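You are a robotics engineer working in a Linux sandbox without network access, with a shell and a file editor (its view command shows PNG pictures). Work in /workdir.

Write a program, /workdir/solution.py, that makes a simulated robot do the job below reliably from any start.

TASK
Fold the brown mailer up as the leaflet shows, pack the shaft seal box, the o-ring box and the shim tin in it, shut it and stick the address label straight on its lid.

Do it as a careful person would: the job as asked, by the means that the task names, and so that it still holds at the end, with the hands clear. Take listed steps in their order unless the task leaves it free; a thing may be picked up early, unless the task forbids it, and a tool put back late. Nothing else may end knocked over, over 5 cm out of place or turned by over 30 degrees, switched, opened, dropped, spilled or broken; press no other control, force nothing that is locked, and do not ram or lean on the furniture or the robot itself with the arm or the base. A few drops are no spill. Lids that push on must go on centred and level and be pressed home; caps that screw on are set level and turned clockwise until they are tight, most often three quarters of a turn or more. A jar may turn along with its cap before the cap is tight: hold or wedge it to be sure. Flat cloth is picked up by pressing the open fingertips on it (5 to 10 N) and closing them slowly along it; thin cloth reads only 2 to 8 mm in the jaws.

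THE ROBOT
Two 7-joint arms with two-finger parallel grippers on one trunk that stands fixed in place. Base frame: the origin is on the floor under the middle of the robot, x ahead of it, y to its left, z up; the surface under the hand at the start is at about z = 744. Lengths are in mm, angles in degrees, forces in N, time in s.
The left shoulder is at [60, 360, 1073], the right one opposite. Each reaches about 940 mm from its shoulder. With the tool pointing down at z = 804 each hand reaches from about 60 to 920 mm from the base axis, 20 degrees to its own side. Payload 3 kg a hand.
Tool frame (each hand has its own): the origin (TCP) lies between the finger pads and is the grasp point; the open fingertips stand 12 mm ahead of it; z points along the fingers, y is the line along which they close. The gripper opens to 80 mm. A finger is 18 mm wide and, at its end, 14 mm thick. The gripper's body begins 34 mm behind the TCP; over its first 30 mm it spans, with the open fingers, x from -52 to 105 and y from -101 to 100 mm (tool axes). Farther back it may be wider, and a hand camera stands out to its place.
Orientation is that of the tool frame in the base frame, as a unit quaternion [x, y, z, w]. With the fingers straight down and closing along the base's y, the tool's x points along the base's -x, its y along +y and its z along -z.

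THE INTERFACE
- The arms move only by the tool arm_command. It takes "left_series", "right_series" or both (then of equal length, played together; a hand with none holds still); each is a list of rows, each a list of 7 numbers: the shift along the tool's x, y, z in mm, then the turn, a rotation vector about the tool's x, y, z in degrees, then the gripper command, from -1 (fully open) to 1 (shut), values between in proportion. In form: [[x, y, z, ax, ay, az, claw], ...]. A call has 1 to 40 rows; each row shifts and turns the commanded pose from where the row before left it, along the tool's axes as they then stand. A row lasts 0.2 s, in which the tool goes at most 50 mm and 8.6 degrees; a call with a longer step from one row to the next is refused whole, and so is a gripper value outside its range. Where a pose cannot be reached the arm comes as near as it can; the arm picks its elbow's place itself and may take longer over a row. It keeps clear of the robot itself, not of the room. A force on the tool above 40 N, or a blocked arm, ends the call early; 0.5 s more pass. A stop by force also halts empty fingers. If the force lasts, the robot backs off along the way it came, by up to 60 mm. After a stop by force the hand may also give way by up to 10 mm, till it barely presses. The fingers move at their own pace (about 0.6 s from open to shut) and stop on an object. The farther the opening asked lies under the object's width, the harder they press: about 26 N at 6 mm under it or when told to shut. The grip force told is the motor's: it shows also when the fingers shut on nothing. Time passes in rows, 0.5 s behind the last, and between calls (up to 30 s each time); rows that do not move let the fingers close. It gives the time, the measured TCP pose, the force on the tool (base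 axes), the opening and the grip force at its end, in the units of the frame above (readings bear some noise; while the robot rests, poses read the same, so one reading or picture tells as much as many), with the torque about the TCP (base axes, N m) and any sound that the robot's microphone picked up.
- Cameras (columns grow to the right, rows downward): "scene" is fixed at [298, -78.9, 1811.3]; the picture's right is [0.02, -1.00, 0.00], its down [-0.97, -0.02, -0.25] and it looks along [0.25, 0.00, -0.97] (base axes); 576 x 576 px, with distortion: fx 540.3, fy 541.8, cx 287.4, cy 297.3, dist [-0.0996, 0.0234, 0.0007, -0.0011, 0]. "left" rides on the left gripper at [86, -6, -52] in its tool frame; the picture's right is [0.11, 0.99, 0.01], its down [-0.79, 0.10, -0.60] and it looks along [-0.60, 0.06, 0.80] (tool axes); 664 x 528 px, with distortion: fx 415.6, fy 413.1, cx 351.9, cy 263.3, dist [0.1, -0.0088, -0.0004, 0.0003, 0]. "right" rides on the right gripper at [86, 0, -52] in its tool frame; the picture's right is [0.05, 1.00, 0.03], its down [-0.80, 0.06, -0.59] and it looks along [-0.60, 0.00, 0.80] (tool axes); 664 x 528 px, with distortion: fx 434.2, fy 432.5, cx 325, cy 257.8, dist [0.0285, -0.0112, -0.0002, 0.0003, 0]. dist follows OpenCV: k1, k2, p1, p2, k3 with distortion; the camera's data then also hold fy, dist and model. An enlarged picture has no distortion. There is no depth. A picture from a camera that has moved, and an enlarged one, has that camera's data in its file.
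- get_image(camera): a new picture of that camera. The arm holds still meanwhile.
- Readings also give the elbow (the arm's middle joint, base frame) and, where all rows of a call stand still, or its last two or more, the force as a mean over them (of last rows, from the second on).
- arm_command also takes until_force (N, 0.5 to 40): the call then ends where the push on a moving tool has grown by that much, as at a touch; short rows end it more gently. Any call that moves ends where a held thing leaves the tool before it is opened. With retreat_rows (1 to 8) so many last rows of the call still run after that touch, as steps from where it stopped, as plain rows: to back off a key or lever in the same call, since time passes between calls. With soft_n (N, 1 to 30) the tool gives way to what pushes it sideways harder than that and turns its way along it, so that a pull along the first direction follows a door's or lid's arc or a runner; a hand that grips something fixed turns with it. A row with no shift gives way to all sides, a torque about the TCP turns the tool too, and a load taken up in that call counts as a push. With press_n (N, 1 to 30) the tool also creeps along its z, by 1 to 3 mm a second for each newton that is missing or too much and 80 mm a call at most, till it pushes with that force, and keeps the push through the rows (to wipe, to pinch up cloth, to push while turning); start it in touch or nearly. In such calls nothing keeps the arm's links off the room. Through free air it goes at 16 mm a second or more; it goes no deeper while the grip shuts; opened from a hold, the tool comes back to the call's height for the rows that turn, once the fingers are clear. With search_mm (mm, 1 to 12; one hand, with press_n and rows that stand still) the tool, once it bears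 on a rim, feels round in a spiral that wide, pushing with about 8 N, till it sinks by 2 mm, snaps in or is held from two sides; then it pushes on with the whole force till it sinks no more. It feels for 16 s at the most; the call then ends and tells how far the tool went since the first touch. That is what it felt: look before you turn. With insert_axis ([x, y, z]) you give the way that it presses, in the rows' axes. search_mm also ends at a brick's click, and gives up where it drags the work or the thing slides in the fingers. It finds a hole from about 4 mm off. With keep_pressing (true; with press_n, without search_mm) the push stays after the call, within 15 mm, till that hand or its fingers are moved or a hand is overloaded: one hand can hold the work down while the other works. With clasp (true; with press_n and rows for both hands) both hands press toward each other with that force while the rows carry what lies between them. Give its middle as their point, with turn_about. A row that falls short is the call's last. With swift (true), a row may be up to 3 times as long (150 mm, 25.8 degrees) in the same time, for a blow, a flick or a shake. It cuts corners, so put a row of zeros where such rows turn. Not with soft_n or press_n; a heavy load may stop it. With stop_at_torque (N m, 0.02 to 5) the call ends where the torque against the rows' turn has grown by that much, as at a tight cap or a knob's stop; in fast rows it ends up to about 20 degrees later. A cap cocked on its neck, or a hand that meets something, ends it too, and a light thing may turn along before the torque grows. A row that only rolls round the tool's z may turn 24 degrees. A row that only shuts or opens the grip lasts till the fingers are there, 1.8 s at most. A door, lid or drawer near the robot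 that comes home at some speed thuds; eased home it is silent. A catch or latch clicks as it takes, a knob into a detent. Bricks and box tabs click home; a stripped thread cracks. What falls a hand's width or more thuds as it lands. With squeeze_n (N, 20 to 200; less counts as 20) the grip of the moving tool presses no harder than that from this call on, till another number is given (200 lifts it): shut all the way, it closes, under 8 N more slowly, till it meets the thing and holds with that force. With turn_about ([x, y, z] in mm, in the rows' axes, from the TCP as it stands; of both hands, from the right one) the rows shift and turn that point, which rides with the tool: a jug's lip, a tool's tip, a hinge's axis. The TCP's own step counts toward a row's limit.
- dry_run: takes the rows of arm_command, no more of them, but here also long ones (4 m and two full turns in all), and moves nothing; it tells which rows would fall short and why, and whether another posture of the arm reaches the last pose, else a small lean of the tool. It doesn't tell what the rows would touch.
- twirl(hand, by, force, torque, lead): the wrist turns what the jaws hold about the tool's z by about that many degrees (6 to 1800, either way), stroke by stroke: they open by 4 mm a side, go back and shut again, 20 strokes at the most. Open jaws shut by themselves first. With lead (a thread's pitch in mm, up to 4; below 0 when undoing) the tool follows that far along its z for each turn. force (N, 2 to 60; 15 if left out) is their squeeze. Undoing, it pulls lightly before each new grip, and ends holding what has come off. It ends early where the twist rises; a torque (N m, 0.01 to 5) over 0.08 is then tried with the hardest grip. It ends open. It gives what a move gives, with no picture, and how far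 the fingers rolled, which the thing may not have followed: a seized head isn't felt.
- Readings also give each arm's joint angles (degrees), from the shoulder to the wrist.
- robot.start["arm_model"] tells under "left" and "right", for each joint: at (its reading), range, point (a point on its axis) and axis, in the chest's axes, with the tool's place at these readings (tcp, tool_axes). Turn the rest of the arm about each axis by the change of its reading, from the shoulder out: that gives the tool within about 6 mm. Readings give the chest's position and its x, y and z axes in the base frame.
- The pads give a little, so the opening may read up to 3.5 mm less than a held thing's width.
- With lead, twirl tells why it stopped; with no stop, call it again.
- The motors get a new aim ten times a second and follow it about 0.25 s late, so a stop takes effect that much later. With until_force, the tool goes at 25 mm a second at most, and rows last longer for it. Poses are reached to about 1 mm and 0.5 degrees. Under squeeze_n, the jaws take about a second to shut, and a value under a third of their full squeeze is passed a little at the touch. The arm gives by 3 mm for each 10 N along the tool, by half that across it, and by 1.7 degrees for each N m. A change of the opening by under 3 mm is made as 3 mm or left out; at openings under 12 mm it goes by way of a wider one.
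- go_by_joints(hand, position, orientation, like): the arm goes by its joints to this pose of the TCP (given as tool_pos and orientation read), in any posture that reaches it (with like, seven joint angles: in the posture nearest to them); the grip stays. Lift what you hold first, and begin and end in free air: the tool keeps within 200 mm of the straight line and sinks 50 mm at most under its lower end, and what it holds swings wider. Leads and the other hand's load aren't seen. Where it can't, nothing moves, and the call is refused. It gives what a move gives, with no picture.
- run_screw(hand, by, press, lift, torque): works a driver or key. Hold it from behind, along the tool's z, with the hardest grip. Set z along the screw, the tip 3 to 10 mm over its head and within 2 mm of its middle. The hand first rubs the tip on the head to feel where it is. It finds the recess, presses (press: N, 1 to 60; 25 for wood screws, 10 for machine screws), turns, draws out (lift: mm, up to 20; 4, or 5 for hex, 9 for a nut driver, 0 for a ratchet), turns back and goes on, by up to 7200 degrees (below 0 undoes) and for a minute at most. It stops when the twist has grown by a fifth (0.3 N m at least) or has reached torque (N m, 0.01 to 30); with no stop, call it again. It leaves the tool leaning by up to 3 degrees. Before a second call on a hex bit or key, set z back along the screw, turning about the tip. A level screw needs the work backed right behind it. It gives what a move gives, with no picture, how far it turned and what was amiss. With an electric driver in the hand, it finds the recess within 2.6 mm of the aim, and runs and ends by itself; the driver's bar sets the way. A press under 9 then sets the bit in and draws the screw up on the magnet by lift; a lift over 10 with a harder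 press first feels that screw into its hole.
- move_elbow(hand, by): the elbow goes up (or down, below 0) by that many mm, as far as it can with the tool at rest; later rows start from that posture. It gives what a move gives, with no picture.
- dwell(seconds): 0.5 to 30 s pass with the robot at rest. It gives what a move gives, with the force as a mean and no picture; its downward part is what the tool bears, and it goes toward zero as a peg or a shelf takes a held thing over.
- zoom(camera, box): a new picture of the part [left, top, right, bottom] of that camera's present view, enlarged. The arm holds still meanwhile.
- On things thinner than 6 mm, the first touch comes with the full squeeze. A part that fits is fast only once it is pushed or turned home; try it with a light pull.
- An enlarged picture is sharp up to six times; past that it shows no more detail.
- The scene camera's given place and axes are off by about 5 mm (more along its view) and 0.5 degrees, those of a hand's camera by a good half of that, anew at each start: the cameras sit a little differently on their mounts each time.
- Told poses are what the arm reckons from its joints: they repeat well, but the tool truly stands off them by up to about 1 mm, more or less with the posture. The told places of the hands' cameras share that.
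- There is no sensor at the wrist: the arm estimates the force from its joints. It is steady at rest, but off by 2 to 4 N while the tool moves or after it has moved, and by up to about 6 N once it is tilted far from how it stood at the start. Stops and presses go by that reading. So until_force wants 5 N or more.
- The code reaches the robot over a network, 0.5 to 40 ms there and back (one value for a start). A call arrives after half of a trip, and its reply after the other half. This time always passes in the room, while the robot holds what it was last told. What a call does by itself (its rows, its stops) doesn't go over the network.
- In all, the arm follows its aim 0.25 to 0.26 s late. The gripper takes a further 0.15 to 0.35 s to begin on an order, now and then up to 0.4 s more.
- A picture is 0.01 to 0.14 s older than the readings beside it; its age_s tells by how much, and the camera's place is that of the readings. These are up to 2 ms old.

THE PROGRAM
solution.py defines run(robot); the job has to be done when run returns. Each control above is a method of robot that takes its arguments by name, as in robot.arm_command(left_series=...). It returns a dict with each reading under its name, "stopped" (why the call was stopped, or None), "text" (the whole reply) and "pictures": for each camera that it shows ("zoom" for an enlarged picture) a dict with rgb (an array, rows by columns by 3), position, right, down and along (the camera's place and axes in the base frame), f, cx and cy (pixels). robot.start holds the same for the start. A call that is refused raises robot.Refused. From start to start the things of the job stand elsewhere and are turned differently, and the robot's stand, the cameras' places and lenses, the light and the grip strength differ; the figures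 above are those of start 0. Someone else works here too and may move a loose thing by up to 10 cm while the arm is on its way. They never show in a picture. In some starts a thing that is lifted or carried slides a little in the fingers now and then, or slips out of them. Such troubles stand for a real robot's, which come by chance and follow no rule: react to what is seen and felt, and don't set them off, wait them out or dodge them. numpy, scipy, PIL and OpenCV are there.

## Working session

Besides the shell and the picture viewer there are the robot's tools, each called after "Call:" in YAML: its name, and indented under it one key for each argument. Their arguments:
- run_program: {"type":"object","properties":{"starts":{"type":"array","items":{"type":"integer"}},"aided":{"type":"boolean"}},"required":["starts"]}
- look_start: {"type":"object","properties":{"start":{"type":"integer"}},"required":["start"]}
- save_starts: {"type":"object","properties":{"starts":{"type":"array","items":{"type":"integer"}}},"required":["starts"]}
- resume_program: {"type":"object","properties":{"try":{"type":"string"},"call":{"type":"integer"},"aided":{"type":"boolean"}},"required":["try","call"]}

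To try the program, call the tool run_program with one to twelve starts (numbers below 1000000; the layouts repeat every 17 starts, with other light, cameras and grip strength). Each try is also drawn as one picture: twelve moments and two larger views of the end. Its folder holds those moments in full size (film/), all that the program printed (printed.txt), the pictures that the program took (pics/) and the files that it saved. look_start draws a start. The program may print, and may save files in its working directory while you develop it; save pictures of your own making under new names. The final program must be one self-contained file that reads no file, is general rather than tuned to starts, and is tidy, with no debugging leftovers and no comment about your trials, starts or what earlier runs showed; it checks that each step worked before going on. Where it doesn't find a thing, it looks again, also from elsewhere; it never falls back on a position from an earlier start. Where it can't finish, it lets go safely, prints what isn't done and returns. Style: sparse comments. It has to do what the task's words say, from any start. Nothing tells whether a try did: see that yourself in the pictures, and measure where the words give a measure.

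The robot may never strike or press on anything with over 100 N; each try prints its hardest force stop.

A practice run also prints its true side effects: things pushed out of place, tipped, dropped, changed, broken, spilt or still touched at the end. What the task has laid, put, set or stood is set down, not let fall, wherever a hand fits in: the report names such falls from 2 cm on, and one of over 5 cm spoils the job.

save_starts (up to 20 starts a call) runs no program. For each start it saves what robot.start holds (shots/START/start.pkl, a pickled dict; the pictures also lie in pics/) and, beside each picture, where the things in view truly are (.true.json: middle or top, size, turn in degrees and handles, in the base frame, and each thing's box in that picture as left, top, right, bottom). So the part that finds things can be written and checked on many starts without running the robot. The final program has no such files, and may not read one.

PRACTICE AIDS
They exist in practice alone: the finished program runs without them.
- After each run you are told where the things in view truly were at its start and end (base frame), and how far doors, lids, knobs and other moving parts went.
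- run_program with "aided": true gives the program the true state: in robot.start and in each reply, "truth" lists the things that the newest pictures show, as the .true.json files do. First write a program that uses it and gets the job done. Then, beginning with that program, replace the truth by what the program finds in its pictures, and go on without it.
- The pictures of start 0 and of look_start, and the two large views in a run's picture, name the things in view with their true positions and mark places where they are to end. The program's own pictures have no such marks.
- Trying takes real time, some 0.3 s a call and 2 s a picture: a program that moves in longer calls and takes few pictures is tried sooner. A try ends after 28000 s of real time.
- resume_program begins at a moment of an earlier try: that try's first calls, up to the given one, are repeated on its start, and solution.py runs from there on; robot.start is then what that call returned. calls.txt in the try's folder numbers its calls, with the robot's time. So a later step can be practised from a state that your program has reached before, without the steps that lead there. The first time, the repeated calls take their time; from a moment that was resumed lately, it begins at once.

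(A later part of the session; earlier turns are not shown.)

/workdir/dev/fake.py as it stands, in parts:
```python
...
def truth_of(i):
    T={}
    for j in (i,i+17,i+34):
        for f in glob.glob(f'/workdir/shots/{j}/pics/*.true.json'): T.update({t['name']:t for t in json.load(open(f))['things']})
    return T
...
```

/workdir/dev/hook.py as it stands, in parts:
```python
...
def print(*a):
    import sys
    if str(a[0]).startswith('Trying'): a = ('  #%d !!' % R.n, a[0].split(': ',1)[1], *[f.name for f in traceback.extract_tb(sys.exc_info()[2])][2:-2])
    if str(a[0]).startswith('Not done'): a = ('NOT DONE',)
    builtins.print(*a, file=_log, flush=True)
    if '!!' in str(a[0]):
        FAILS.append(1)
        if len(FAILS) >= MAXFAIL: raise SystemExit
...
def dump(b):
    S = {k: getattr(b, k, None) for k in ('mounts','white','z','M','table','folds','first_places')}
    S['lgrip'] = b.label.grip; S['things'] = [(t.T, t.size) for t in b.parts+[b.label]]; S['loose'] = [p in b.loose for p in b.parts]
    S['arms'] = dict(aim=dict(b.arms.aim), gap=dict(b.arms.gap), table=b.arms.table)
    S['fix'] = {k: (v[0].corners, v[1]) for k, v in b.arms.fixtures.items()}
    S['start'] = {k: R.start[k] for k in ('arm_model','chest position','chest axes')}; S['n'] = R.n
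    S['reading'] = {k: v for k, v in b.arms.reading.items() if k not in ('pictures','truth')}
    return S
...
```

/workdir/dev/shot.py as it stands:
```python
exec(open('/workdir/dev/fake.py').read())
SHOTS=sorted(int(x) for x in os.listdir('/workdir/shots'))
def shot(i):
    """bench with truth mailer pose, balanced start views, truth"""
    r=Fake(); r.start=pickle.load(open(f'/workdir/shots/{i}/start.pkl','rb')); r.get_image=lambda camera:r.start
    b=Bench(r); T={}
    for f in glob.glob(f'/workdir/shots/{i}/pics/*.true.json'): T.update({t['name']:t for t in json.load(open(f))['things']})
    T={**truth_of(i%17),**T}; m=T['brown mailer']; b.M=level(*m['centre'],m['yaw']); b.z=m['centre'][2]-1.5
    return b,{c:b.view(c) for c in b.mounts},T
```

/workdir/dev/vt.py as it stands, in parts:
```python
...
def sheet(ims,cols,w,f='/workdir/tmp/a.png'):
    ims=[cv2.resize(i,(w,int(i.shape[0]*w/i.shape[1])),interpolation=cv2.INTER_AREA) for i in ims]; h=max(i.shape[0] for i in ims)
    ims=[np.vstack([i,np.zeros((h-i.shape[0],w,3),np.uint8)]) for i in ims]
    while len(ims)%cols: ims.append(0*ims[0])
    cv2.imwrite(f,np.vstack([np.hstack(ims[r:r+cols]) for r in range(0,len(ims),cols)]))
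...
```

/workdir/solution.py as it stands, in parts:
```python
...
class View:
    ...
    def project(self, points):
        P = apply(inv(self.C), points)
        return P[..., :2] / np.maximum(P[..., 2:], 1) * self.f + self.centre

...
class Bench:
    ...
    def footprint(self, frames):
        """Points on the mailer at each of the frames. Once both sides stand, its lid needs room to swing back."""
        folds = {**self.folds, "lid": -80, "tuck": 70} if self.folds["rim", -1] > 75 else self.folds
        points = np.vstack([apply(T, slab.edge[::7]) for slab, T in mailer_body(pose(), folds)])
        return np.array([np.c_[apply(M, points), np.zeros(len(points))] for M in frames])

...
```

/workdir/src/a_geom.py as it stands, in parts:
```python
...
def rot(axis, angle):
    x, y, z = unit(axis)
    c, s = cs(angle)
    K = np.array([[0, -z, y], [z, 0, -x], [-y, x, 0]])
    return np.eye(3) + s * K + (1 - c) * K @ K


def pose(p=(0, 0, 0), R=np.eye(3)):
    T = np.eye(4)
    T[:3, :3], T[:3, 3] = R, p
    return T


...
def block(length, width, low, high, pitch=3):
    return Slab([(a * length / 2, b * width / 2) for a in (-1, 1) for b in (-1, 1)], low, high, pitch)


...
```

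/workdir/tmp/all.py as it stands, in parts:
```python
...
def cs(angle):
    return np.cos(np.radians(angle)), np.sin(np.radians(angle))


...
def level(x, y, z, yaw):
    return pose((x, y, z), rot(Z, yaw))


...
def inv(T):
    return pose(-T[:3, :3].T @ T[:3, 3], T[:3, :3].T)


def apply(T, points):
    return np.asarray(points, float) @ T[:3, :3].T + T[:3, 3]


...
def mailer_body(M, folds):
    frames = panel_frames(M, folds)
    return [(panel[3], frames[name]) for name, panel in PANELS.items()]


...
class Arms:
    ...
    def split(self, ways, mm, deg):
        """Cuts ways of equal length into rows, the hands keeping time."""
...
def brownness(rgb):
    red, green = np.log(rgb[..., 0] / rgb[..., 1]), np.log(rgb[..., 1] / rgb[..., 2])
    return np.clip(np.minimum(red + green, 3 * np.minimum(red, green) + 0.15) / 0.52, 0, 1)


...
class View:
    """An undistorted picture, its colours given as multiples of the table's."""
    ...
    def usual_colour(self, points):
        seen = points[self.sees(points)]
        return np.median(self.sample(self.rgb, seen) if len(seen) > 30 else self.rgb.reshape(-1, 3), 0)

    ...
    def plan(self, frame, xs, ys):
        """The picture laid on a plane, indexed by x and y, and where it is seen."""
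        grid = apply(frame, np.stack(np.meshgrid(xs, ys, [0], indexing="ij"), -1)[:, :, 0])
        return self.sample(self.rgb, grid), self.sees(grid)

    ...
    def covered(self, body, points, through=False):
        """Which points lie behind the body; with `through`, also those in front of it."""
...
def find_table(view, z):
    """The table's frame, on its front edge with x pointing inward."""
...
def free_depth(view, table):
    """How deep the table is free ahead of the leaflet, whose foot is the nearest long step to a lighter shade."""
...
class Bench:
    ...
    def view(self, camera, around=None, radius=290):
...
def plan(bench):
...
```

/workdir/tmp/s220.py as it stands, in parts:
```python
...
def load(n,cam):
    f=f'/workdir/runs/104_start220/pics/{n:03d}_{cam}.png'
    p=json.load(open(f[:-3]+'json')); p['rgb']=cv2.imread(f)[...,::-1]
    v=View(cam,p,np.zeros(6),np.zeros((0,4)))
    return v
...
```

View /workdir/tmp/a.png

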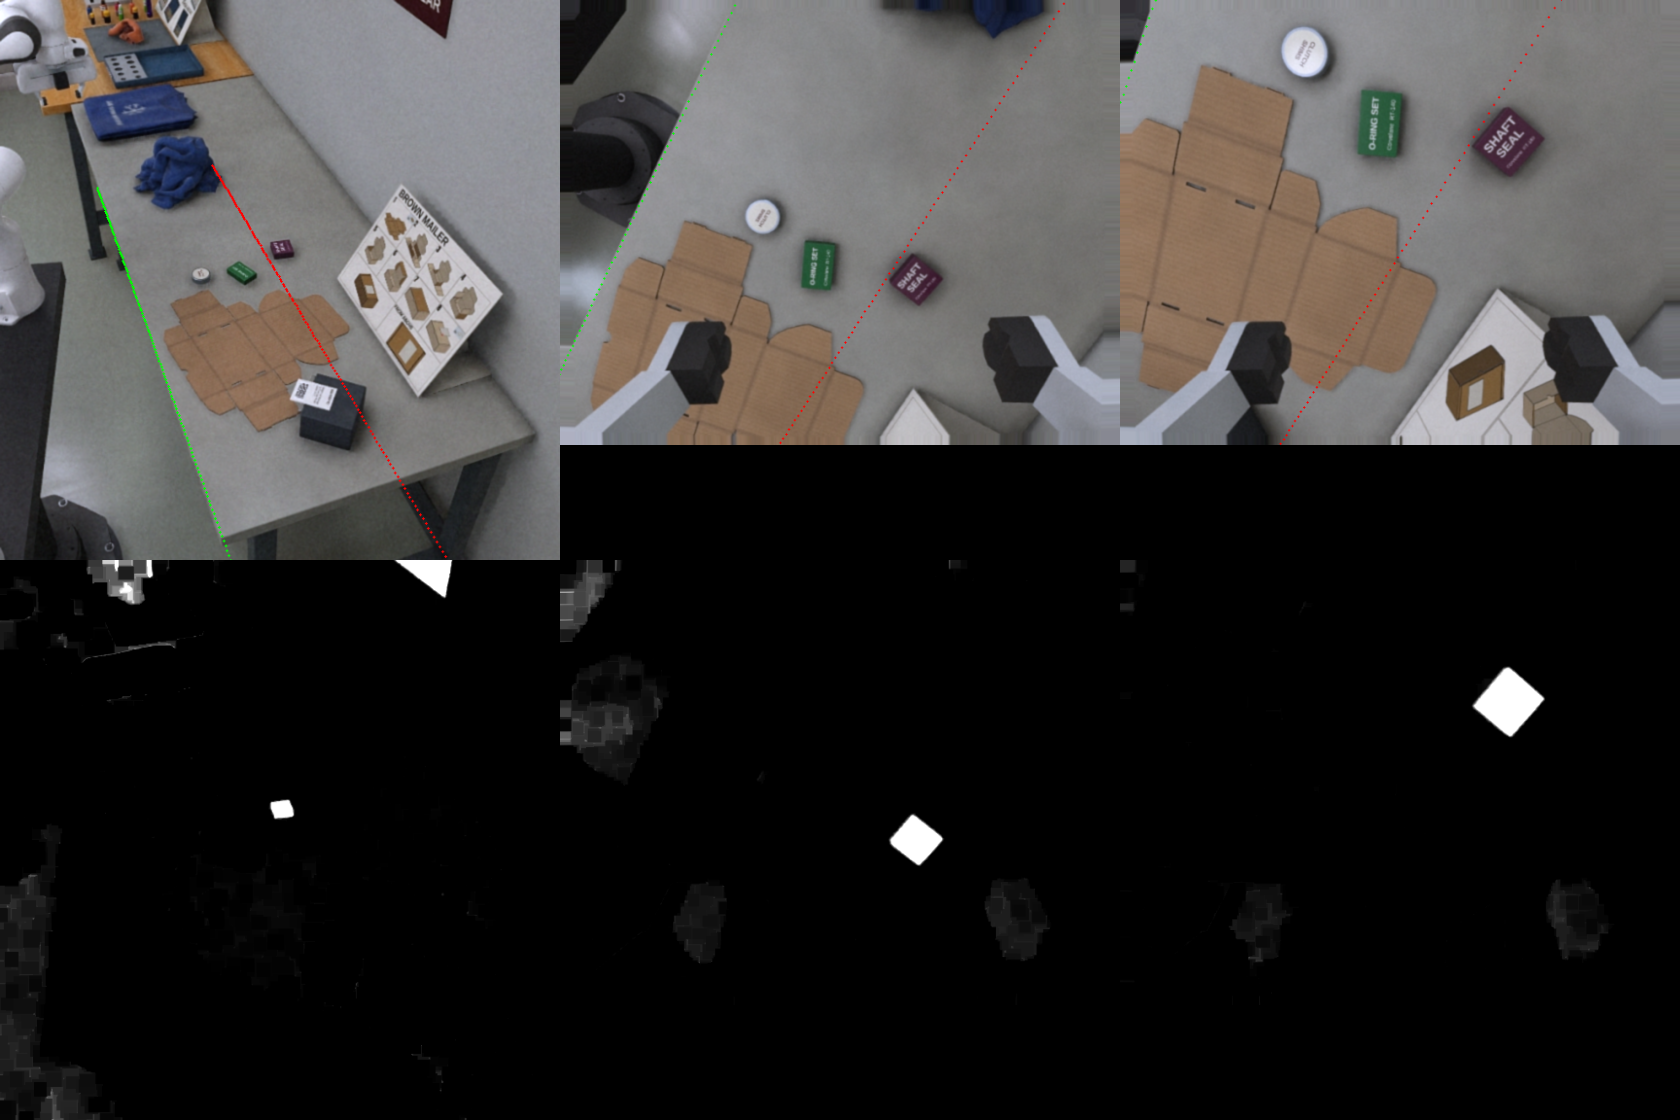

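```bash
cd /workdir && cat dev/fake.py | head -60; python3 - <<'EOF'
import json,glob
d=json.load(open('/workdir/shots/1002/pics/'+[f for f in __import__('os').listdir('/workdir/shots/1002/pics') if 'scene' in f and 'true' in f][0]))
for t in d['things']: print({k:v for k,v in t.items() if k in('name','centre','top','size','yaw')})
EOF
ls runs | wc -l; ls runs | tail -130 | tr '\n' ' '
```

```text
exec(open('/workdir/dev/vt.py').read())
import json,os
class Fake:
    class Refused(Exception): pass
def truth_of(i):
    T={}
    for j in (i,i+17,i+34):
        for f in glob.glob(f'/workdir/shots/{j}/pics/*.true.json'): T.update({t['name']:t for t in json.load(open(f))['things']})
    return T
def bench_of(i,seed=0):
    r=Fake(); r.start=pickle.load(open(f'/workdir/shots/{i}/start.pkl','rb')); r.get_image=lambda camera:r.start
    b=Bench(r); T=truth_of(i); m=T['brown mailer']; b.M=level(*m['centre'],m['yaw']); b.z=b.arms.table=m['centre'][2]-1.5
    w=b.view('scene'); b.bare=[type('V',(),dict(rgb=0,sample=lambda s,i,p:np.ones(p.shape),sees=lambda s,p:p[...,1]<600,covered=lambda s,k,p,t:False))()]; b.table=find_table(w,b.z); free=468
    if seed:
        rng=np.random.default_rng(seed*17+i); run=[r for r in sorted(glob.glob('/workdir/runs/09[05]*')) if int(r.split('start')[1])%17==i and os.path.exists(r+'/state_1.pkl')][0]
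        tb=pickle.load(open(run+'/state_1.pkl','rb'))['table']; b.table=level(*tb[:2,3],b.z,yaw_of(tb))@level(rng.normal(0,2),0,0,rng.normal(0,.5))
        free=[470,471,457,470,463,470,455,467,461,462,460,458,458,470,450,457,482][i]+rng.normal(0,3); b.M=b.M@level(*rng.normal(0,1,2),0,rng.normal(0,.3))
    b.arms.fixtures["leaflet"] = (block(330, 1600, -20, 0, 200), b.table @ pose(free * X, rot(Y, -54)) @ pose(165 * X))
    for p in b.parts: t=T[p.name]; p.T=level(*t['centre'][:2],b.z,t['yaw']); p.size=np.array(t['size'])
    t=T['address label']; b.label.T=level(*t['centre'],t['yaw']); b.note_feeder(); b.first_places=[p.T for p in b.parts]
    return b
P=lambda M:'(%.0f,%.0f,%.0f)'%(M[0,3],M[1,3],yaw_of(M))
{'name': 'brown mailer', 'centre': [581.0, 110.0, 742.0], 'size': [186.0, 118.0, 3.0], 'yaw': -67.0}
{'name': 'shaft seal box', 'centre': [753.0, 467.0, 750.0], 'size': [54.0, 54.0, 19.0], 'yaw': 95.0}
{'name': 'brown mailer inside', 'top': [585.0, 112.0, 743.0], 'size': [142.0, 91.0], 'yaw': -67.0}
{'name': 'o-ring box', 'centre': [635.0, 385.0, 748.0], 'size': [69.0, 44.0, 16.0], 'yaw': 128.0}
{'name': 'shim tin', 'centre': [528.0, 385.0, 749.0], 'size': [50.0, 50.0, 17.0], 'yaw': -80.0}
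{'name': 'address label', 'centre': [738.0, -91.0, 815.0], 'size': [60.0, 85.0, 0.0], 'yaw': -117.0}
{'name': 'brown mailer right outer wall', 'centre': [630.0, -5.0, 742.0]}
{'name': 'brown mailer right wall top', 'centre': [643.0, -38.0, 742.0]}
{'name': 'brown mailer right front ear', 'centre': [544.0, -32.0, 742.0]}
{'name': 'brown mailer right inner wall', 'centre': [656.0, -69.0, 742.0]}
{'name': 'brown mailer right back ear', 'centre': [708.0, 37.0, 742.0]}
{'name': 'brown mailer front wall', 'centre': [498.0, 75.0, 742.0]}
{'name': 'brown mailer back wall', 'centre': [665.0, 145.0, 742.0]}
{'name': 'label feeder', 'centre': [774.0, -109.0, 778.0], 'size': [120.0, 118.0, 75.0], 'yaw': -117.0}
{'name': 'brown mailer right lid wing', 'centre': [788.0, 82.0, 742.0]}
{'name': 'brown mailer left front ear', 'centre': [454.0, 183.0, 742.0]}
208
069_start16 069_start2 070_start14 070_start2 071_start14 072_start14 073_start14 074_start14 075_start14 076_start14 077_start14 078_start14 079_start0 079_start14 079_start7 080_start0 080_start1 080_start2 080_start3 080_start4 080_start8 081_start0 082_start0 082_start2 082_start3 082_start4 082_start5 082_start6 082_start7 082_start9 083_start10 083_start11 083_start12 083_start13 083_start15 083_start16 083_start3 083_start4 083_start9 084_start3 085_start3 086_start102 086_start103 086_start104 086_start105 086_start107 086_start108 086_start109 086_start110 086_start116 086_start118 087_start109 088_start109 089_start109 090_start122 090_start123 090_start125 090_start126 090_start127 090_start128 090_start129 090_start130 090_start131 090_start132 090_start134 090_start135 091_start122 092_start126 093_start126 094_start126 095_start136 095_start137 095_start138 095_start139 095_start140 095_start141 095_start142 095_start145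 095_start148 095_start150 095_start151 095_start152 101_start137 101_start140 101_start148 101_start153 101_start156 101_start157 101_start160 101_start161 101_start163 101_start164 101_start166 101_start168 102_start168 102_start171 102_start172 102_start173 102_start175 102_start176 102_start177 102_start178 102_start185 102_start190 102_start193 102_start195 103_start204 103_start205 103_start206 103_start207 103_start208 103_start209 103_start210 103_start211 103_start212 103_start213 103_start214 103_start215 104_start216 104_start217 104_start218 104_start219 104_start220 104_start4029 104_start4030 104_start4031 104_start4032 104_start4033 104_start4034 104_start4035 
```

```bash
cd /workdir && cat > tmp/fd0.py <<'EOF'
exec(open('/workdir/dev/shot.py').read())
out=[]
seen=set()
for run in sorted(glob.glob('/workdir/runs/*'))[::-1]:
    name=os.path.basename(run); k=int(name[:3]); st=int(name.split('start')[1])
    if k<79 or st in seen: continue
    fs=sorted(f for f in glob.glob(run+'/pics/*_scene.png') if '/000_' not in f)
    if not fs or int(os.path.basename(fs[0]).split('_')[0])>45: continue
    seen.add(st); f=fs[0]
    p=json.load(open(f[:-3]+'json')); p['rgb']=cv2.imread(f)[...,::-1].copy()
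    out.append((name,st,p,np.zeros((0,4))))
for i in SHOTS:
    b,V,T=shot(i); out.append((f'shot{i}',i,b.robot.start['pictures']['scene'],V['scene'].balls))
res=[]
for name,st,p,balls in out:
    T=truth_of(st%17); m=T['brown mailer']; M=level(*m['centre'],m['yaw']); z=m['centre'][2]-1.5
    v=View('scene',p,np.zeros(6),balls)
    bare = np.array([(x, y, z) for x in range(440, 740, 12) for y in range(-250, 600, 12)])
    col=v.usual_colour(bare[~v.covered(mailer_body(M,{}), bare, True)]); v.rgb/=col
    tb=find_table(v,z)
    far=max(apply(inv(tb)@Tt,s.corners)[:,0].max() for s,Tt in mailer_body(M,{}))
    res.append(dict(name=name,st=st,p=p,balls=balls,col=col,tb=tb,M=M,far=far))
pickle.dump(res,open('/workdir/tmp/fd.pkl','wb')); print(len(res))
EOF
time OMP_NUM_THREADS=1 python3 tmp/fd0.py
cat > tmp/fd1.py <<'EOF'
exec(open('/workdir/dev/vt.py').read())
res=pickle.load(open('/workdir/tmp/fd.pkl','rb'))
by={}
for r in res:
    v=View('scene',r['p'],np.zeros(6),r['balls']); v.rgb/=r['col']
    by.setdefault(r['st']%17,[]).append((r['name'],free_depth(v,r['tb']),r['far']))
for k in sorted(by): print(k,'far %.0f'%np.median([x[2] for x in by[k]]),' '.join(('R' if n[0]!='s' else '')+'%.0f'%d for n,d,f in by[k]))
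EOF
time OMP_NUM_THREADS=1 python3 tmp/fd1.py
```

```text
220
0 far 444 R478 R468 R480 R478 R474 R471 471 474 475 477 472 474 480 700 472
1 far 426 R472 R474 R472 R476 R476 R473 484 470 474 468 475 356 533 472 470
2 far 440 R458 R454 R460 R464 R454 R456 463 460 449 453 374 454 451 357
3 far 479 R395 R472 R469 R474 R475 R473 R479 R473 R472 467 471 472 674 477 686 680 682
4 far 413 R463 R469 R466 R473 R460 R465 678 684 355 402 365 248 472
5 far 435 R465 R473 R473 R476 R483 R468 468 318 474 474 470 466 471
6 far 459 R453 R465 R460 R458 R454 R460 R460 R452 462 456 362 458 468 451 455
7 far 416 R464 R465 R472 R469 R473 R472 469 505 467 461 197 510 465
8 far 430 R467 R459 R462 R312 R463 R461 R468 471 464 463 465 457 459 465
9 far 405 R459 R464 R469 R462 284 226 464 464 462 457 468
10 far 437 R459 R464 R458 R458 454 460 459 461 462 456 456
11 far 424 R458 R461 R459 R462 346 461 463 349 465 459 460
12 far 413 R466 R458 R460 R461 465 409 407 410 463 455
13 far 437 R472 R472 R475 R476 481 473 354 471 478 471
14 far 427 R447 R455 R449 R457 456 451 380 456 445 449 449 445 454
15 far 430 R455 R466 R456 R464 R456 R463 460 462 371 456 456 458 677
16 far 459 R370 R480 R482 R483 R484 482 478 479 489 490 484 488
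real	1m20.576s
user	1m20.267s
sys	0m1.166s

real	1m26.056s
user	1m25.681s
sys	0m0.373s
```

```bash
cd /workdir && cat > tmp/fd2.py <<'EOF'
exec(open('/workdir/dev/vt.py').read())
res=pickle.load(open('/workdir/tmp/fd.pkl','rb'))
def fd(view, table, least, floor):
    xs, ys, lines = np.arange(300, 800, 2), np.arange(-600, 600, 8), []
    for yaw in np.arange(-10, 10.1, 0.5):
        rgb, seen = view.plan(table @ level(0, 0, 0, yaw), xs, ys)
        seen &= cv2.dilate(brownness(rgb), np.ones((7, 1))) < 0.5
        light = np.log(rgb.min(-1).clip(floor))
        rise = cv2.blur(np.clip(light[3:] - light[:-3], 0, 0.2) * (seen[3:] & seen[:-3]), (45, 1))
        c, s = cs(yaw)
        lines.append(np.c_[rise.max(1), xs[3:] * c - ys[rise.argmax(1)] * s])
    strength, depth = np.vstack(lines).T
    out=[]
    for l in (0,least):
        st=strength*(depth>l)
        nearest = depth[st > 0.6 * st.max()].min()
        k=np.argmax(st * (depth < nearest + 30))
        out.append((depth[k] - 28, st[k]))
    return out
TRUE=[475,473,457,473,466,472,458,468,463,463,459,460,461,474,451,458,483]
bad=[]
for r in res:
    v=View('scene',r['p'],np.zeros(6),r['balls']); v.rgb/=r['col']
    o=fd(v,r['tb'],r['far'],0)+fd(v,r['tb'],r['far'],0.7)
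    t=TRUE[r['st']%17]
    if any(abs(d-t)>14 for d,s in o): print(r['name'],r['st']%17,t,' | '.join('%.0f %.3f'%x for x in o)); bad.append((r,v))
sheet([cv2.putText(np.clip(v.rgb*130,0,255).astype(np.uint8)[...,::-1].copy(),r['name'],(5,30),0,1,(0,255,255),2) for r,v in bad[:20]],5,340)
EOF
time OMP_NUM_THREADS=1 python3 tmp/fd2.py
```

```text
104_start4032 3 473 395 0.148 | 470 0.200 | 470 0.200 | 470 0.200
104_start220 16 483 370 0.131 | 484 0.200 | 484 0.200 | 484 0.200
101_start161 8 463 312 0.139 | 458 0.200 | 458 0.200 | 458 0.200
shot4 4 466 678 0.184 | 678 0.184 | 678 0.163 | 678 0.163
shot9 9 463 284 0.161 | 461 0.183 | 285 0.137 | 461 0.183
shot11 11 460 346 0.061 | 485 0.078 | 324 0.058 | 475 0.073
shot48 14 451 380 0.132 | 382 0.122 | 442 0.200 | 442 0.200
shot1007 4 466 684 0.200 | 684 0.200 | 684 0.200 | 684 0.200
shot1008 5 472 318 0.123 | 318 0.123 | 318 0.122 | 318 0.122
shot1010 7 468 505 0.200 | 505 0.200 | 505 0.200 | 505 0.200
shot1012 9 463 226 0.078 | 404 0.065 | 227 0.061 | 501 0.080
shot1015 12 461 409 0.200 | 409 0.200 | 409 0.200 | 409 0.200
shot1018 15 458 371 0.096 | 461 0.108 | 461 0.108 | 461 0.108
shot1023 3 473 674 0.200 | 674 0.200 | 674 0.200 | 674 0.200
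shot1024 4 466 355 0.097 | 355 0.097 | 655 0.062 | 655 0.062
shot1026 6 458 362 0.138 | 472 0.118 | 367 0.119 | 472 0.118
shot1032 12 461 407 0.147 | 407 0.147 | 407 0.147 | 407 0.147
shot1033 13 474 354 0.107 | 470 0.139 | 470 0.139 | 470 0.139
shot1038 1 473 356 0.168 | 467 0.200 | 358 0.136 | 467 0.200
shot1039 2 457 374 0.153 | 456 0.200 | 376 0.122 | 456 0.200
shot1041 4 466 402 0.132 | 402 0.132 | 680 0.144 | 680 0.144
shot1048 11 460 349 0.062 | 464 0.081 | 464 0.081 | 464 0.081
shot1049 12 461 410 0.200 | 410 0.200 | 410 0.200 | 410 0.200
shot1055 1 473 533 0.200 | 533 0.200 | 533 0.200 | 533 0.200
shot1057 3 473 686 0.190 | 686 0.190 | 685 0.189 | 685 0.189
shot1058 4 466 365 0.121 | 455 0.200 | 459 0.200 | 459 0.200
shot1061 7 468 197 0.061 | 553 0.081 | 553 0.081 | 553 0.081
shot1071 0 475 700 0.112 | 700 0.112 | 700 0.112 | 700 0.112
shot1074 3 473 680 0.199 | 680 0.199 | 680 0.199 | 680 0.199
shot1075 4 466 248 0.142 | 443 0.059 | 252 0.099 | 443 0.059
shot1078 7 468 510 0.200 | 510 0.200 | 510 0.200 | 510 0.200
shot1086 15 458 677 0.190 | 677 0.190 | 677 0.190 | 677 0.190
shot1090 2 457 357 0.126 | 467 0.143 | 467 0.143 | 467 0.143
shot1091 3 473 682 0.199 | 682 0.199 | 683 0.197 | 683 0.197
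real	2m48.643s
user	2m47.909s
sys	0m0.515s
```

View /workdir/tmp/a.png

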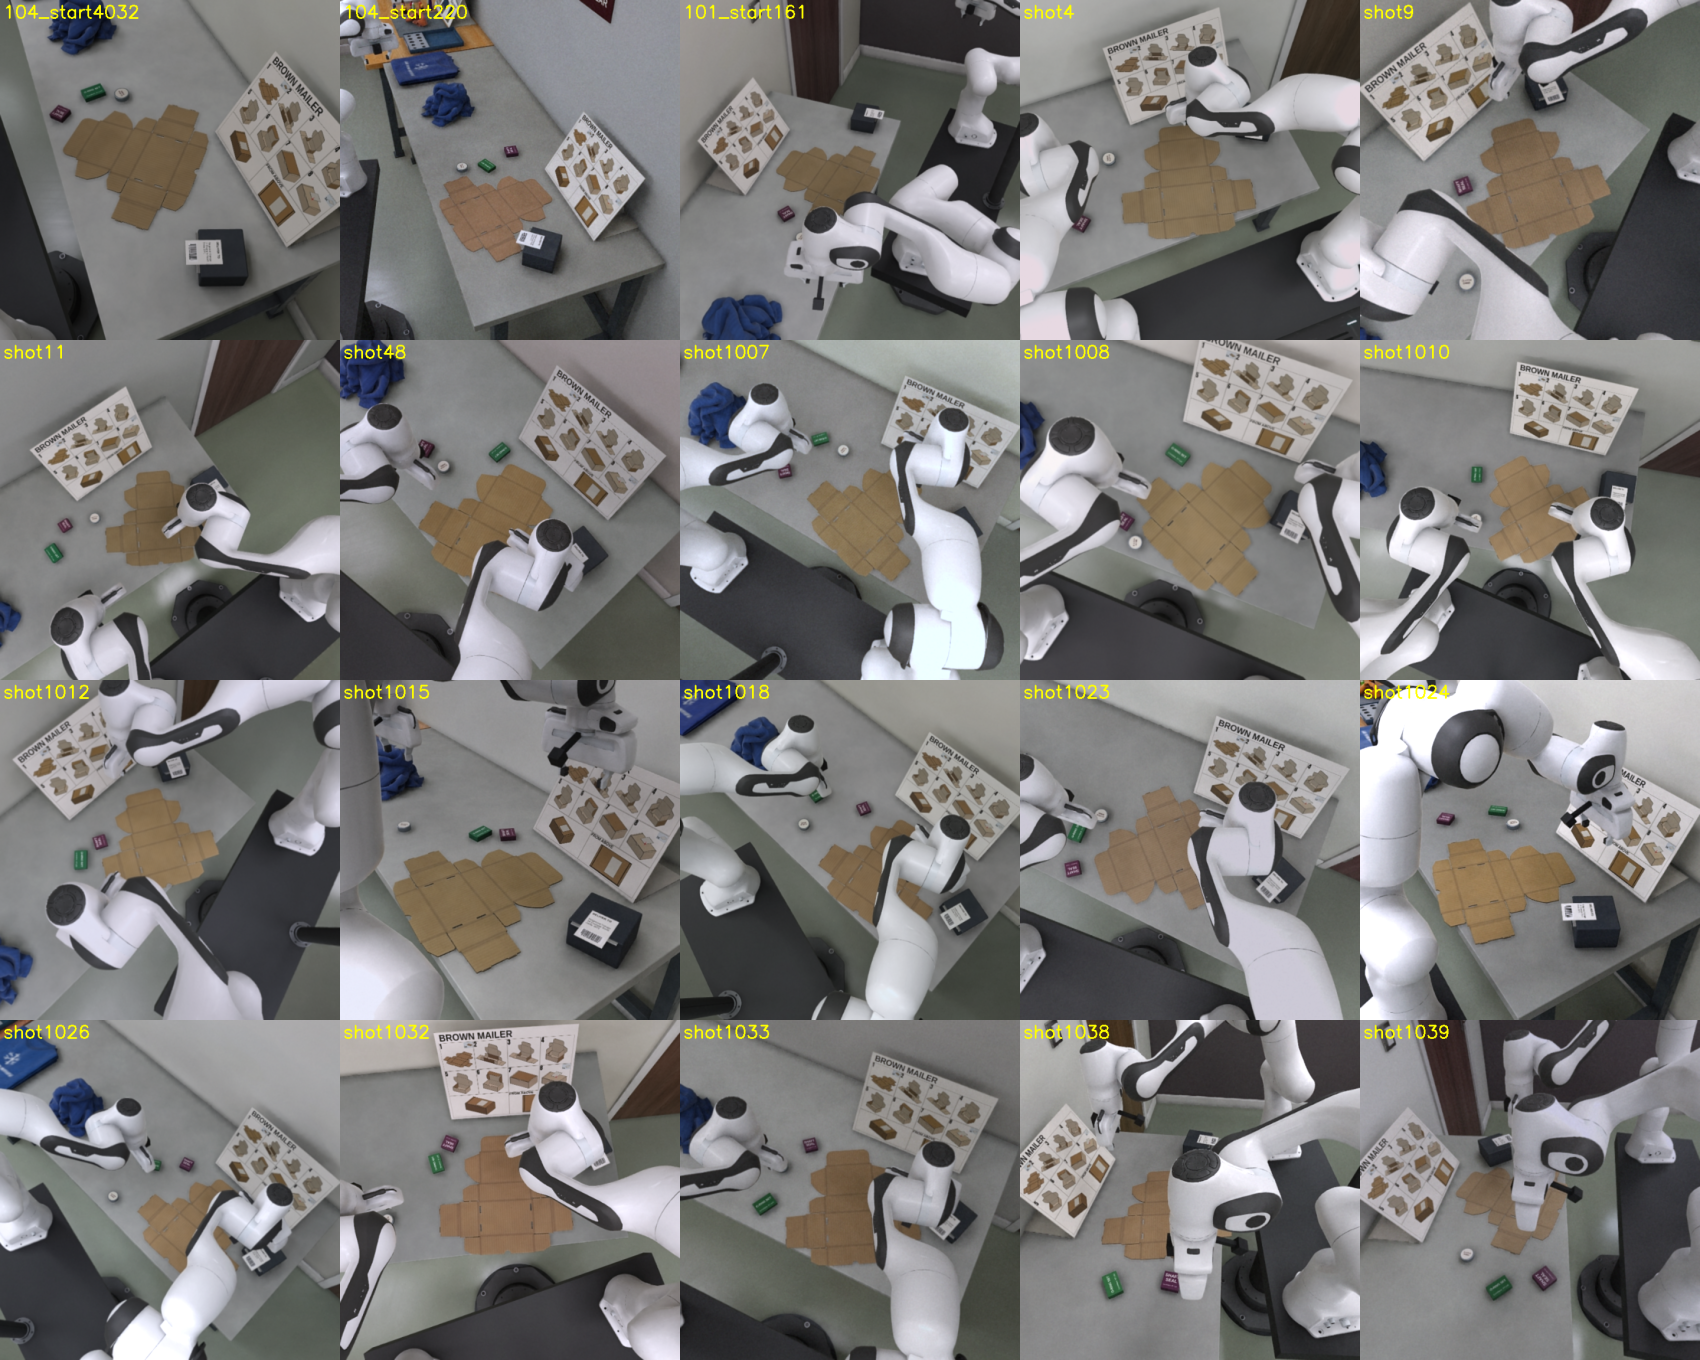

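```bash
cd /workdir && grep -n "fixtures" src/*.py && sed -n '/def strain/,/def unwind/p' src/b_arms.py | head -150; cat > tmp/pd.py <<'EOF'
exec(open('/workdir/dev/shot.py').read())
res=pickle.load(open('/workdir/tmp/fd.pkl','rb'))
for k in range(17):
    r=[r for r in res if r['st']%17==k][0]; T=truth_of(k)
    print(k,[(n[:6],*np.round(apply(inv(r['tb']),np.array(T[n]['centre']))[:2]).astype(int).tolist()) for n in T if n in('shaft seal box','o-ring box','shim tin','label feeder') or 'leaf' in n])
print(list(T))
EOF
OMP_NUM_THREADS=1 python3 tmp/pd.py
```

```text
src/b_arms.py:116:    """Moves the hands along poses, clear of each other and of the hard things in `fixtures`."""
src/b_arms.py:123:        self.fixtures = {"stand": (block(330, 1000, -60, 0, 50), pose(self.chain["left"].points[0] * Z - 333 * Z))}
src/b_arms.py:140:        return np.minimum(apart(balls, self.balls(OTHER[h])), clearance(balls, [*self.fixtures.values(), *body]))
src/b_arms.py:149:            room = np.minimum(room, clearance(balls[h], self.fixtures.values()))
src/b_arms.py:291:            room = clearance(balls[h], self.fixtures.values())
src/e_bench.py:69:        return self.mailer() + [self.arms.fixtures["leaflet"]]
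src/e_bench.py:120:                              behind=[*self.part_bodies(), *self.arms.fixtures.values()])
src/e_bench.py:179:        self.arms.fixtures["leaflet"] = (block(330, 1600, -20, 0, 200), foot @ pose(165 * X))
src/e_bench.py:192:        self.arms.fixtures["feeder"] = (block(122, 122, -75, 2, 50), self.label.T @ pose(39 * Y))
src/e_bench.py:193:        self.arms.fixtures["label"] = (block(60, 85, -5, 2, 50), self.label.T)
src/e_bench.py:287:        room = clearance(outline, self.arms.fixtures.values())
src/e_bench.py:309:        """Poses along which the mailer slides to the goal, clear of the fixtures and on the table."""
src/e_bench.py:321:            room = clearance(self.footprint(frames), self.arms.fixtures.values())
src/e_bench.py:425:        cost += 20 * (32 - clearance(around, self.part_bodies(part) + list(self.arms.fixtures.values()))).clip(0)
src/f_job.py:247:            room = np.minimum(clearance(balls, [arms.fixtures["stand"]]), apart(balls, arms.chain[OTHER[h]].shoulder))
src/f_job.py:274:    del arms.fixtures["label"]
src/f_job.py:275:    feeder = arms.fixtures.pop("feeder")
src/f_job.py:284:        arms.fixtures["feeder"] = feeder
    def strain(self, tools, gaps):
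        """How awkward each set of hand poses is (0 is easy, 20 is hardly possible), and the arms' balls."""
        cost, balls = 0, {}
        for h, poses in tools.items():
            q, miss = self.chain[h].solve(poses, rounds=30)
            balls[h] = self.chain[h].balls(q, gaps[h], poses)
            cost += ((20 - self.chain[h].slack(q)).clip(0) / 3) ** 2 + 10 * (miss - 1).clip(0, 10)
            room = clearance(balls[h], self.fixtures.values())
            cost += ((30 - room).clip(0) / 6) ** 2 + 4 * (4 - room).clip(0)
            cost += ((75 - apart(balls[h], self.chain[OTHER[h]].shoulder)).clip(0) / 6) ** 2
        if len(balls) > 1:
            cost += ((20 - apart(*balls.values())).clip(0) / 6) ** 2
        return cost, np.concatenate(list(balls.values()), 1)
0 [('shaft ', 173, 189), ('o-ring', 284, 298), ('shim t', 193, 268), ('label ', 324, -321)]
1 [('shaft ', 151, 345), ('o-ring', 327, 374), ('shim t', 77, 338), ('mailer', 591, 8)]
2 [('shaft ', 89, 289), ('o-ring', 220, 325), ('shim t', 338, 223), ('label ', 320, -295)]
3 [('shaft ', 59, 329), ('o-ring', 184, 382), ('shim t', 271, 335), ('label ', 315, -315), ('mailer', 591, -137)]
4 [('shaft ', 169, 348), ('o-ring', 356, 299), ('shim t', 360, 193), ('label ', 298, -339)]
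5 [('shaft ', 102, 219), ('o-ring', 374, 140), ('shim t', 52, 160), ('label ', 308, -286)]
6 [('shaft ', 399, 86), ('o-ring', 294, 189), ('shim t', 74, 193), ('label ', 319, -398)]
7 [('shaft ', 161, 394), ('o-ring', 301, 255), ('shim t', 116, 224)]
8 [('shaft ', 295, 379), ('o-ring', 104, 433), ('shim t', 191, 460), ('label ', 175, -238)]
9 [('shaft ', 323, 255), ('o-ring', 321, 357), ('shim t', 103, 448), ('label ', 360, -185), ('mailer', 582, 76)]
10 [('shaft ', 313, 215), ('o-ring', 75, 379), ('shim t', 259, 331), ('label ', 206, -295)]
11 [('shaft ', 394, 346), ('o-ring', 315, 440), ('shim t', 355, 222), ('label ', 208, -274)]
12 [('shaft ', 396, 219), ('o-ring', 327, 270), ('shim t', 139, 440), ('label ', 336, -256)]
13 [('shaft ', 361, 205), ('o-ring', 92, 238), ('shim t', 242, 257)]
14 [('shaft ', 200, 441), ('o-ring', 386, 260), ('shim t', 207, 345), ('label ', 330, -180)]
15 [('shaft ', 353, 214), ('o-ring', 277, 393), ('shim t', 138, 338), ('label ', 283, -333)]
16 [('shaft ', 405, 286), ('o-ring', 271, 232), ('shim t', 167, 256)]
['brown mailer', 'shaft seal box', 'brown mailer inside', 'o-ring box', 'shim tin', 'address label', 'brown mailer left inner wall', 'brown mailer right front ear', 'brown mailer front wall', 'brown mailer left wall top', 'brown mailer left back ear', 'brown mailer left outer wall', 'brown mailer right outer wall', 'brown mailer right wall top', 'brown mailer right inner wall', 'brown mailer left lid wing']
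```

```bash
cd /workdir && cat dev/ends.py && python3 dev/ends.py 104
```

```text
import sys,glob,os
from PIL import Image,ImageDraw
runs=sorted(glob.glob(f'/workdir/runs/{sys.argv[1]}_*')); W,H=250,220
out=Image.new('RGB',(6*W,H*((len(runs)+2)//3)))
for i,r in enumerate(runs):
    P=sorted(glob.glob(r+'/pics/*.png'),key=lambda p:int(os.path.basename(p).split('_')[0])); k=[p.split('_')[-1][:-4] for p in P]
    j=[j for j in range(1,len(P)-1) if k[j]=='left' and k[j+1]=='zoom' and k[j-1]=='right' and j<len(P)-12][-1]
    last=[p for p,n in zip(P,k) if n=='right'][-1]
    for c,p in enumerate((P[j],last)):
        im=Image.open(p).convert('RGB').crop((110,100,560,496)).resize((W,H)); ImageDraw.Draw(im).text((4,4),r.split('start')[1],fill='yellow')
        out.paste(im,((i%3*2+c)*W,i//3*H))
out.save('/workdir/tmp/ends_%s.png'%sys.argv[1])Traceback (most recent call last):
  File "/workdir/dev/ends.py", line 7, in <module>
    j=[j for j in range(1,len(P)-1) if k[j]=='left' and k[j+1]=='zoom' and k[j-1]=='right' and j<len(P)-12][-1]
      ~~~~~~~~~~~~~~~~~~~~~~~~~~~~~~~~~~~~~~~~~~~~~~~~~~~~~~~~~~~~~~~~~~~~~~~~~~~~~~~~~~~~~~~~~~~~~~~~~~~~~^^^^
IndexError: list index out of range
```

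```bash
cd /workdir && sed -n 275,320p src/b_arms.py; grep -n "def block" -A4 src/a_geom.py; grep -n "def clearance" -A12 src/a_geom.py; grep -n "free_depth\|leaflet" dev/*.py; sed -i 's/^for i,r in enumerate(runs):/runs=[r for r in runs if "Not done" not in open(r+"\/printed.txt").read()]\nfor i,r in enumerate(runs):/' dev/ends.py; python3 dev/ends.py 104
```

```text
            try:
                self.note(self.robot.go_by_joints(hand=h, position=tool[:3, 3].tolist(), like=q.tolist(),
                                                  orientation=Rotation.from_matrix(tool[:3, :3]).as_quat().tolist()))
            except self.robot.Refused:
                return False
            require(not self.reading["stopped"], "an arm was stopped")
            self.aim[h] = tool
        return True

    def strain(self, tools, gaps):
        """How awkward each set of hand poses is (0 is easy, 20 is hardly possible), and the arms' balls."""
        cost, balls = 0, {}
        for h, poses in tools.items():
            q, miss = self.chain[h].solve(poses, rounds=30)
            balls[h] = self.chain[h].balls(q, gaps[h], poses)
            cost += ((20 - self.chain[h].slack(q)).clip(0) / 3) ** 2 + 10 * (miss - 1).clip(0, 10)
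            room = clearance(balls[h], self.fixtures.values())
            cost += ((30 - room).clip(0) / 6) ** 2 + 4 * (4 - room).clip(0)
            cost += ((75 - apart(balls[h], self.chain[OTHER[h]].shoulder)).clip(0) / 6) ** 2
        if len(balls) > 1:
            cost += ((20 - apart(*balls.values())).clip(0) / 6) ** 2
        return cost, np.concatenate(list(balls.values()), 1)
159:def block(length, width, low, high, pitch=3):
160-    return Slab([(a * length / 2, b * width / 2) for a in (-1, 1) for b in (-1, 1)], low, high, pitch)
161-
162-
163-def disc(diameter, low, high):
dev/fake.py:18:    b.arms.fixtures["leaflet"] = (block(330, 1600, -20, 0, 200), b.table @ pose(free * X, rot(Y, -54)) @ pose(165 * X))
```

View /workdir/tmp/ends_104.png

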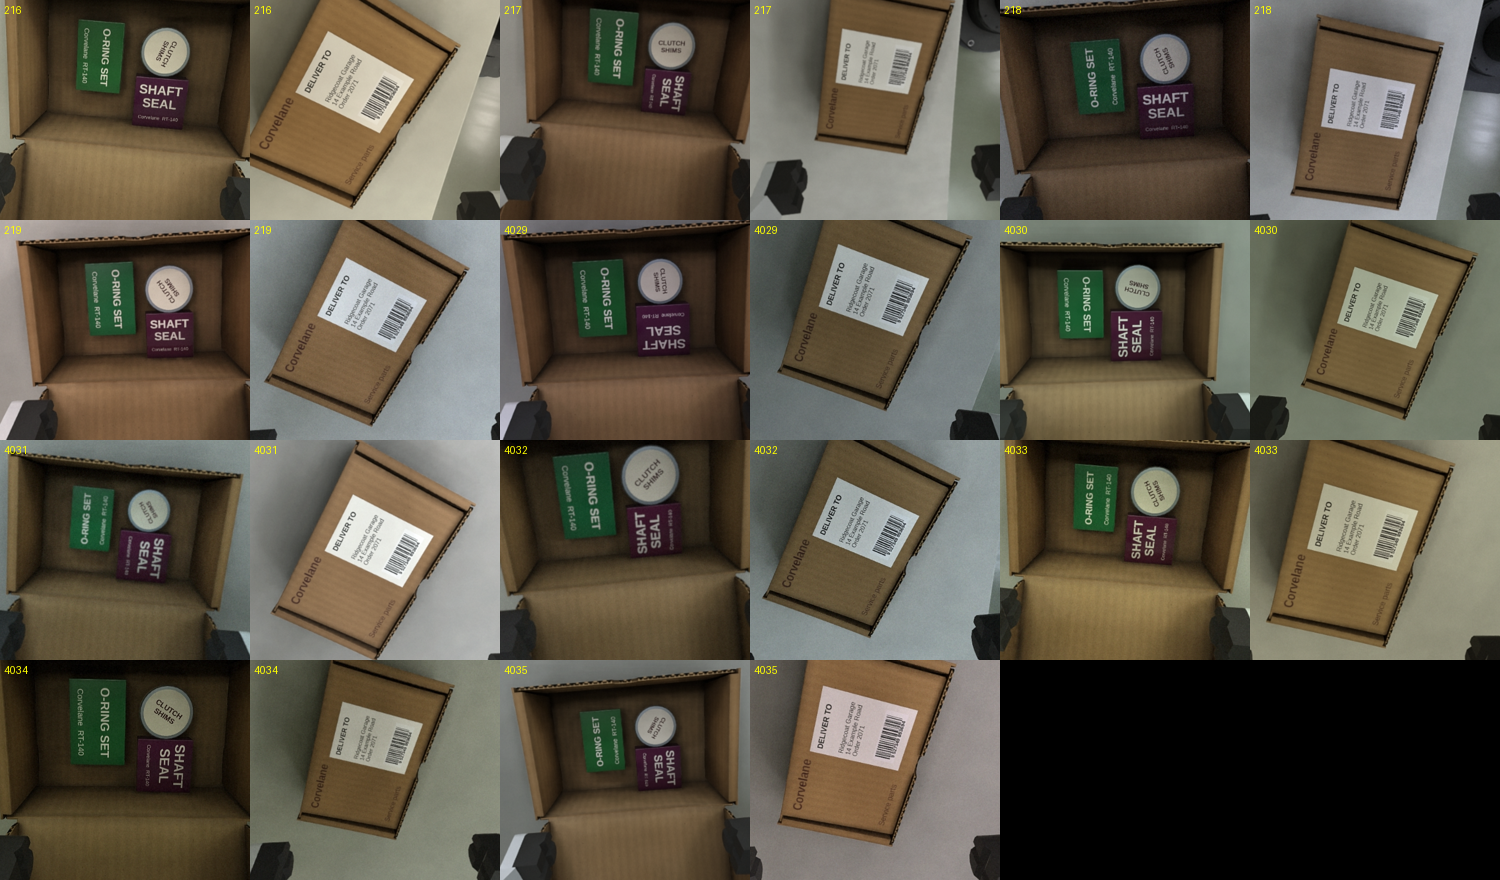

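```bash
cd /workdir && cp solution.py tmp/final_104.py && dev/ed <<'EOF'
@@@
def free_depth(view, table):
    """How deep the table is free ahead of the leaflet, whose foot is the nearest long step to a lighter shade."""
    xs, ys, lines = np.arange(300, 800, 2), np.arange(-600, 600, 8), []
    for yaw in np.arange(-10, 10.1, 0.5):
        rgb, seen = view.plan(table @ level(0, 0, 0, yaw), xs, ys)
        seen &= cv2.dilate(brownness(rgb), np.ones((7, 1))) < 0.5
        light = np.log(rgb.min(-1))
        rise = cv2.blur(np.clip(light[3:] - light[:-3], 0, 0.2) * (seen[3:] & seen[:-3]), (45, 1))
        c, s = cs(yaw)
        lines.append(np.c_[rise.max(1), xs[3:] * c - ys[rise.argmax(1)] * s])
    strength, depth = np.vstack(lines).T
    nearest = depth[strength > 0.6 * strength.max()].min()
    return depth[np.argmax(strength * (depth < nearest + 30))] - 28
===
def find_leaflet(view, table, beyond):
    """A slab just ahead of the leaflet, whose foot is the first long step to a light shade beyond this depth."""
    xs, ys, lines, plain = np.arange(300, 800, 2), np.arange(-600, 600, 8), [], []
    for yaw in np.arange(-10, 10.1, 0.5):
        rgb, seen = view.plan(table @ level(0, 0, 0, yaw), xs, ys)
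        seen &= cv2.dilate(brownness(rgb), np.ones((7, 1))) < 0.5
        light, seen = np.log(rgb.min(-1).clip(0.7)), seen[3:] & seen[:-3]
        rise = np.clip(light[3:] - light[:-3], 0, 0.2) * seen
        mean = cv2.blur(rise, (45, 1))
        middle = apply(level(0, 0, 0, yaw), np.outer(xs[3:], X) + np.outer(ys[mean.argmax(1)], Y))
        lines.append(np.c_[mean.max(1), middle[:, :2], ys[mean.argmax(1)]])
        plain.extend(cv2.dilate(rise + ~seen, np.ones((7, 5))) < 0.1)
    strength, depth, across, along = np.vstack(lines).T
    strength *= depth > beyond
    nearest = depth[strength >= 0.6 * strength.max()].min()
    k = np.argmax(strength * (depth < nearest + 30))
    beside = ys[plain[k]] - along[k]
    right, left = beside[beside < -150].max(initial=-800), beside[beside > 150].min(initial=800)
    foot = table @ pose((depth[k] - 28, across[k] + (left + right) / 2, 0), rot(Y, -54))
    return block(330, left - right + 30, -20, 0, 200), foot @ pose(165 * X)
@@@
        foot = self.table @ pose(free_depth(wide, self.table) * X, rot(Y, -54))
        self.arms.fixtures["leaflet"] = (block(330, 1600, -20, 0, 200), foot @ pose(165 * X))
===
        beyond = self.depth(self.footprint([self.M])[..., :3]).max()
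        self.arms.fixtures["leaflet"] = find_leaflet(wide, self.table, beyond)
EOF
cat > tmp/fd3.py <<'EOF'
exec(open('/workdir/dev/vt.py').read())
res=[r for r in pickle.load(open('/workdir/tmp/fd.pkl','rb')) if r['name'][0]!='s']
by={}; ims={}
for r in res:
    v=View('scene',r['p'],np.zeros(6),r['balls']); v.rgb/=r['col']
    s,T=find_leaflet(v,r['tb'],r['far']); P=apply(inv(r['tb'])@T,s.corners)
    by.setdefault(r['st']%17,[]).append('%.0f[%.0f %.0f]'%(P[:,0].min(),P[:,1].min(),P[:,1].max()))
    im=np.clip(v.rgb*130,0,255).astype(np.uint8)[...,::-1].copy()
    cv2.polylines(im,[cv2.convexHull(v.project(apply(T,s.corners)).astype(np.int32))],True,(0,0,255),2); ims.setdefault(r['st']%17,im)
for k in sorted(by): print(k,' '.join(by[k]))
sheet([ims[k] for k in sorted(ims)],6,280)
EOF
time OMP_NUM_THREADS=1 python3 tmp/fd3.py; grep -n "^def clearance" -A12 src/*.py; grep -n "def distance" -A10 src/a_geom.py
```

```text
0 478[-456 46] 468[-448 46] 482[-451 43] 478[-456 38] 474[-456 38] 470[-451 35]
1 472[-234 260] 474[-218 276] 472[-226 268] 476[-226 268] 476[-234 268] 473[-230 264]
2 458[-277 217] 454[-265 229] 460[-265 229] 464[-241 261] 454[-269 225] 456[-277 217]
3 470[-375 119] 472[-375 127] 469[-379 107] 474[-391 111] 475[-387 107] 473[-363 147] 479[-363 155] 473[-379 131] 472[-375 119]
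4 463[-385 117] 469[-389 113] 466[-377 117] 473[-381 121] 460[-394 108] 465[-381 113]
5 465[-299 203] 473[-283 219] 473[-283 211] 476[-287 215] 483[-283 211] 468[-295 199]
6 453[-453 41] 465[-457 37] 460[-429 65] 458[-461 33] 454[-461 41] 460[-461 33] 461[-453 41] 452[-461 33]
7 464[-290 212] 465[-298 196] 472[-298 204] 469[-285 209] 473[-306 196] 472[-298 204]
8 467[-104 398] 459[-124 370] 462[-120 374] 458[-149 353] 463[-140 354] 461[-136 366] 468[-112 382]
9 459[-179 315] 464[-167 335] 468[-175 327] 462[-167 335]
10 464[-225 269] 464[-225 269] 458[-229 265] 460[-233 261]
11 458[-213 281] 461[-216 278] 457[-204 298] 462[-193 301]
12 466[-248 254] 458[-284 210] 460[-256 238] 461[-264 238]
13 472[-358 136] 472[-351 151] 475[-355 147] 476[-351 151]
14 447[-207 287] 455[-199 303] 448[-203 291] 457[-210 292]
15 455[-299 195] 466[-295 207] 456[-287 207] 464[-271 223] 456[-295 199] 463[-291 203]
16 484[-312 198] 480[-319 175] 482[-331 171] 483[-307 187] 484[-335 167]
src/b_arms.py:17:def clearance(balls, body):
src/b_arms.py-18-    """For each set of balls (x, y, z, radius), its distance from a list of placed slabs."""
src/b_arms.py-19-    least = np.full(len(balls), 999.0)
src/b_arms.py-20-    for slab, T in body:
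src/b_arms.py-21-        least = np.minimum(least, (slab.distance(apply(inv(T), balls[..., :3])) - balls[..., 3]).min(1))
src/b_arms.py-22-    return least
src/b_arms.py-23-
src/b_arms.py-24-
src/b_arms.py-25-def apart(a, b):
src/b_arms.py-26-    squares = ((a[..., :3] ** 2).sum(-1)[:, :, None] + (b[..., :3] ** 2).sum(-1)[:, None]
src/b_arms.py-27-               - 2 * a[..., :3] @ b[..., :3].transpose(0, 2, 1))
src/b_arms.py-28-    return (np.sqrt(squares.clip(0)) - a[:, :, None, 3] - b[:, None, :, 3]).min((1, 2))
src/b_arms.py-29-
148:    def distance(self, points):
149-        return (points @ self.normals.T - self.offsets).max(-1)
150-
151-    def hides(self, eye, points):
152-        """Which of the points lie behind the slab, as seen from the eye."""
153-        rate = (points - eye) @ self.normals.T + 1e-9
154-        t = (self.offsets - self.normals @ eye) / rate
155-        enter = np.where(rate < 0, t, 0).max(-1).clip(0)
156-        return enter < np.where(rate > 0, t, 1).min(-1).clip(max=1)
157-
158-
real	0m25.532s
user	0m25.345s
sys	0m0.336s
```

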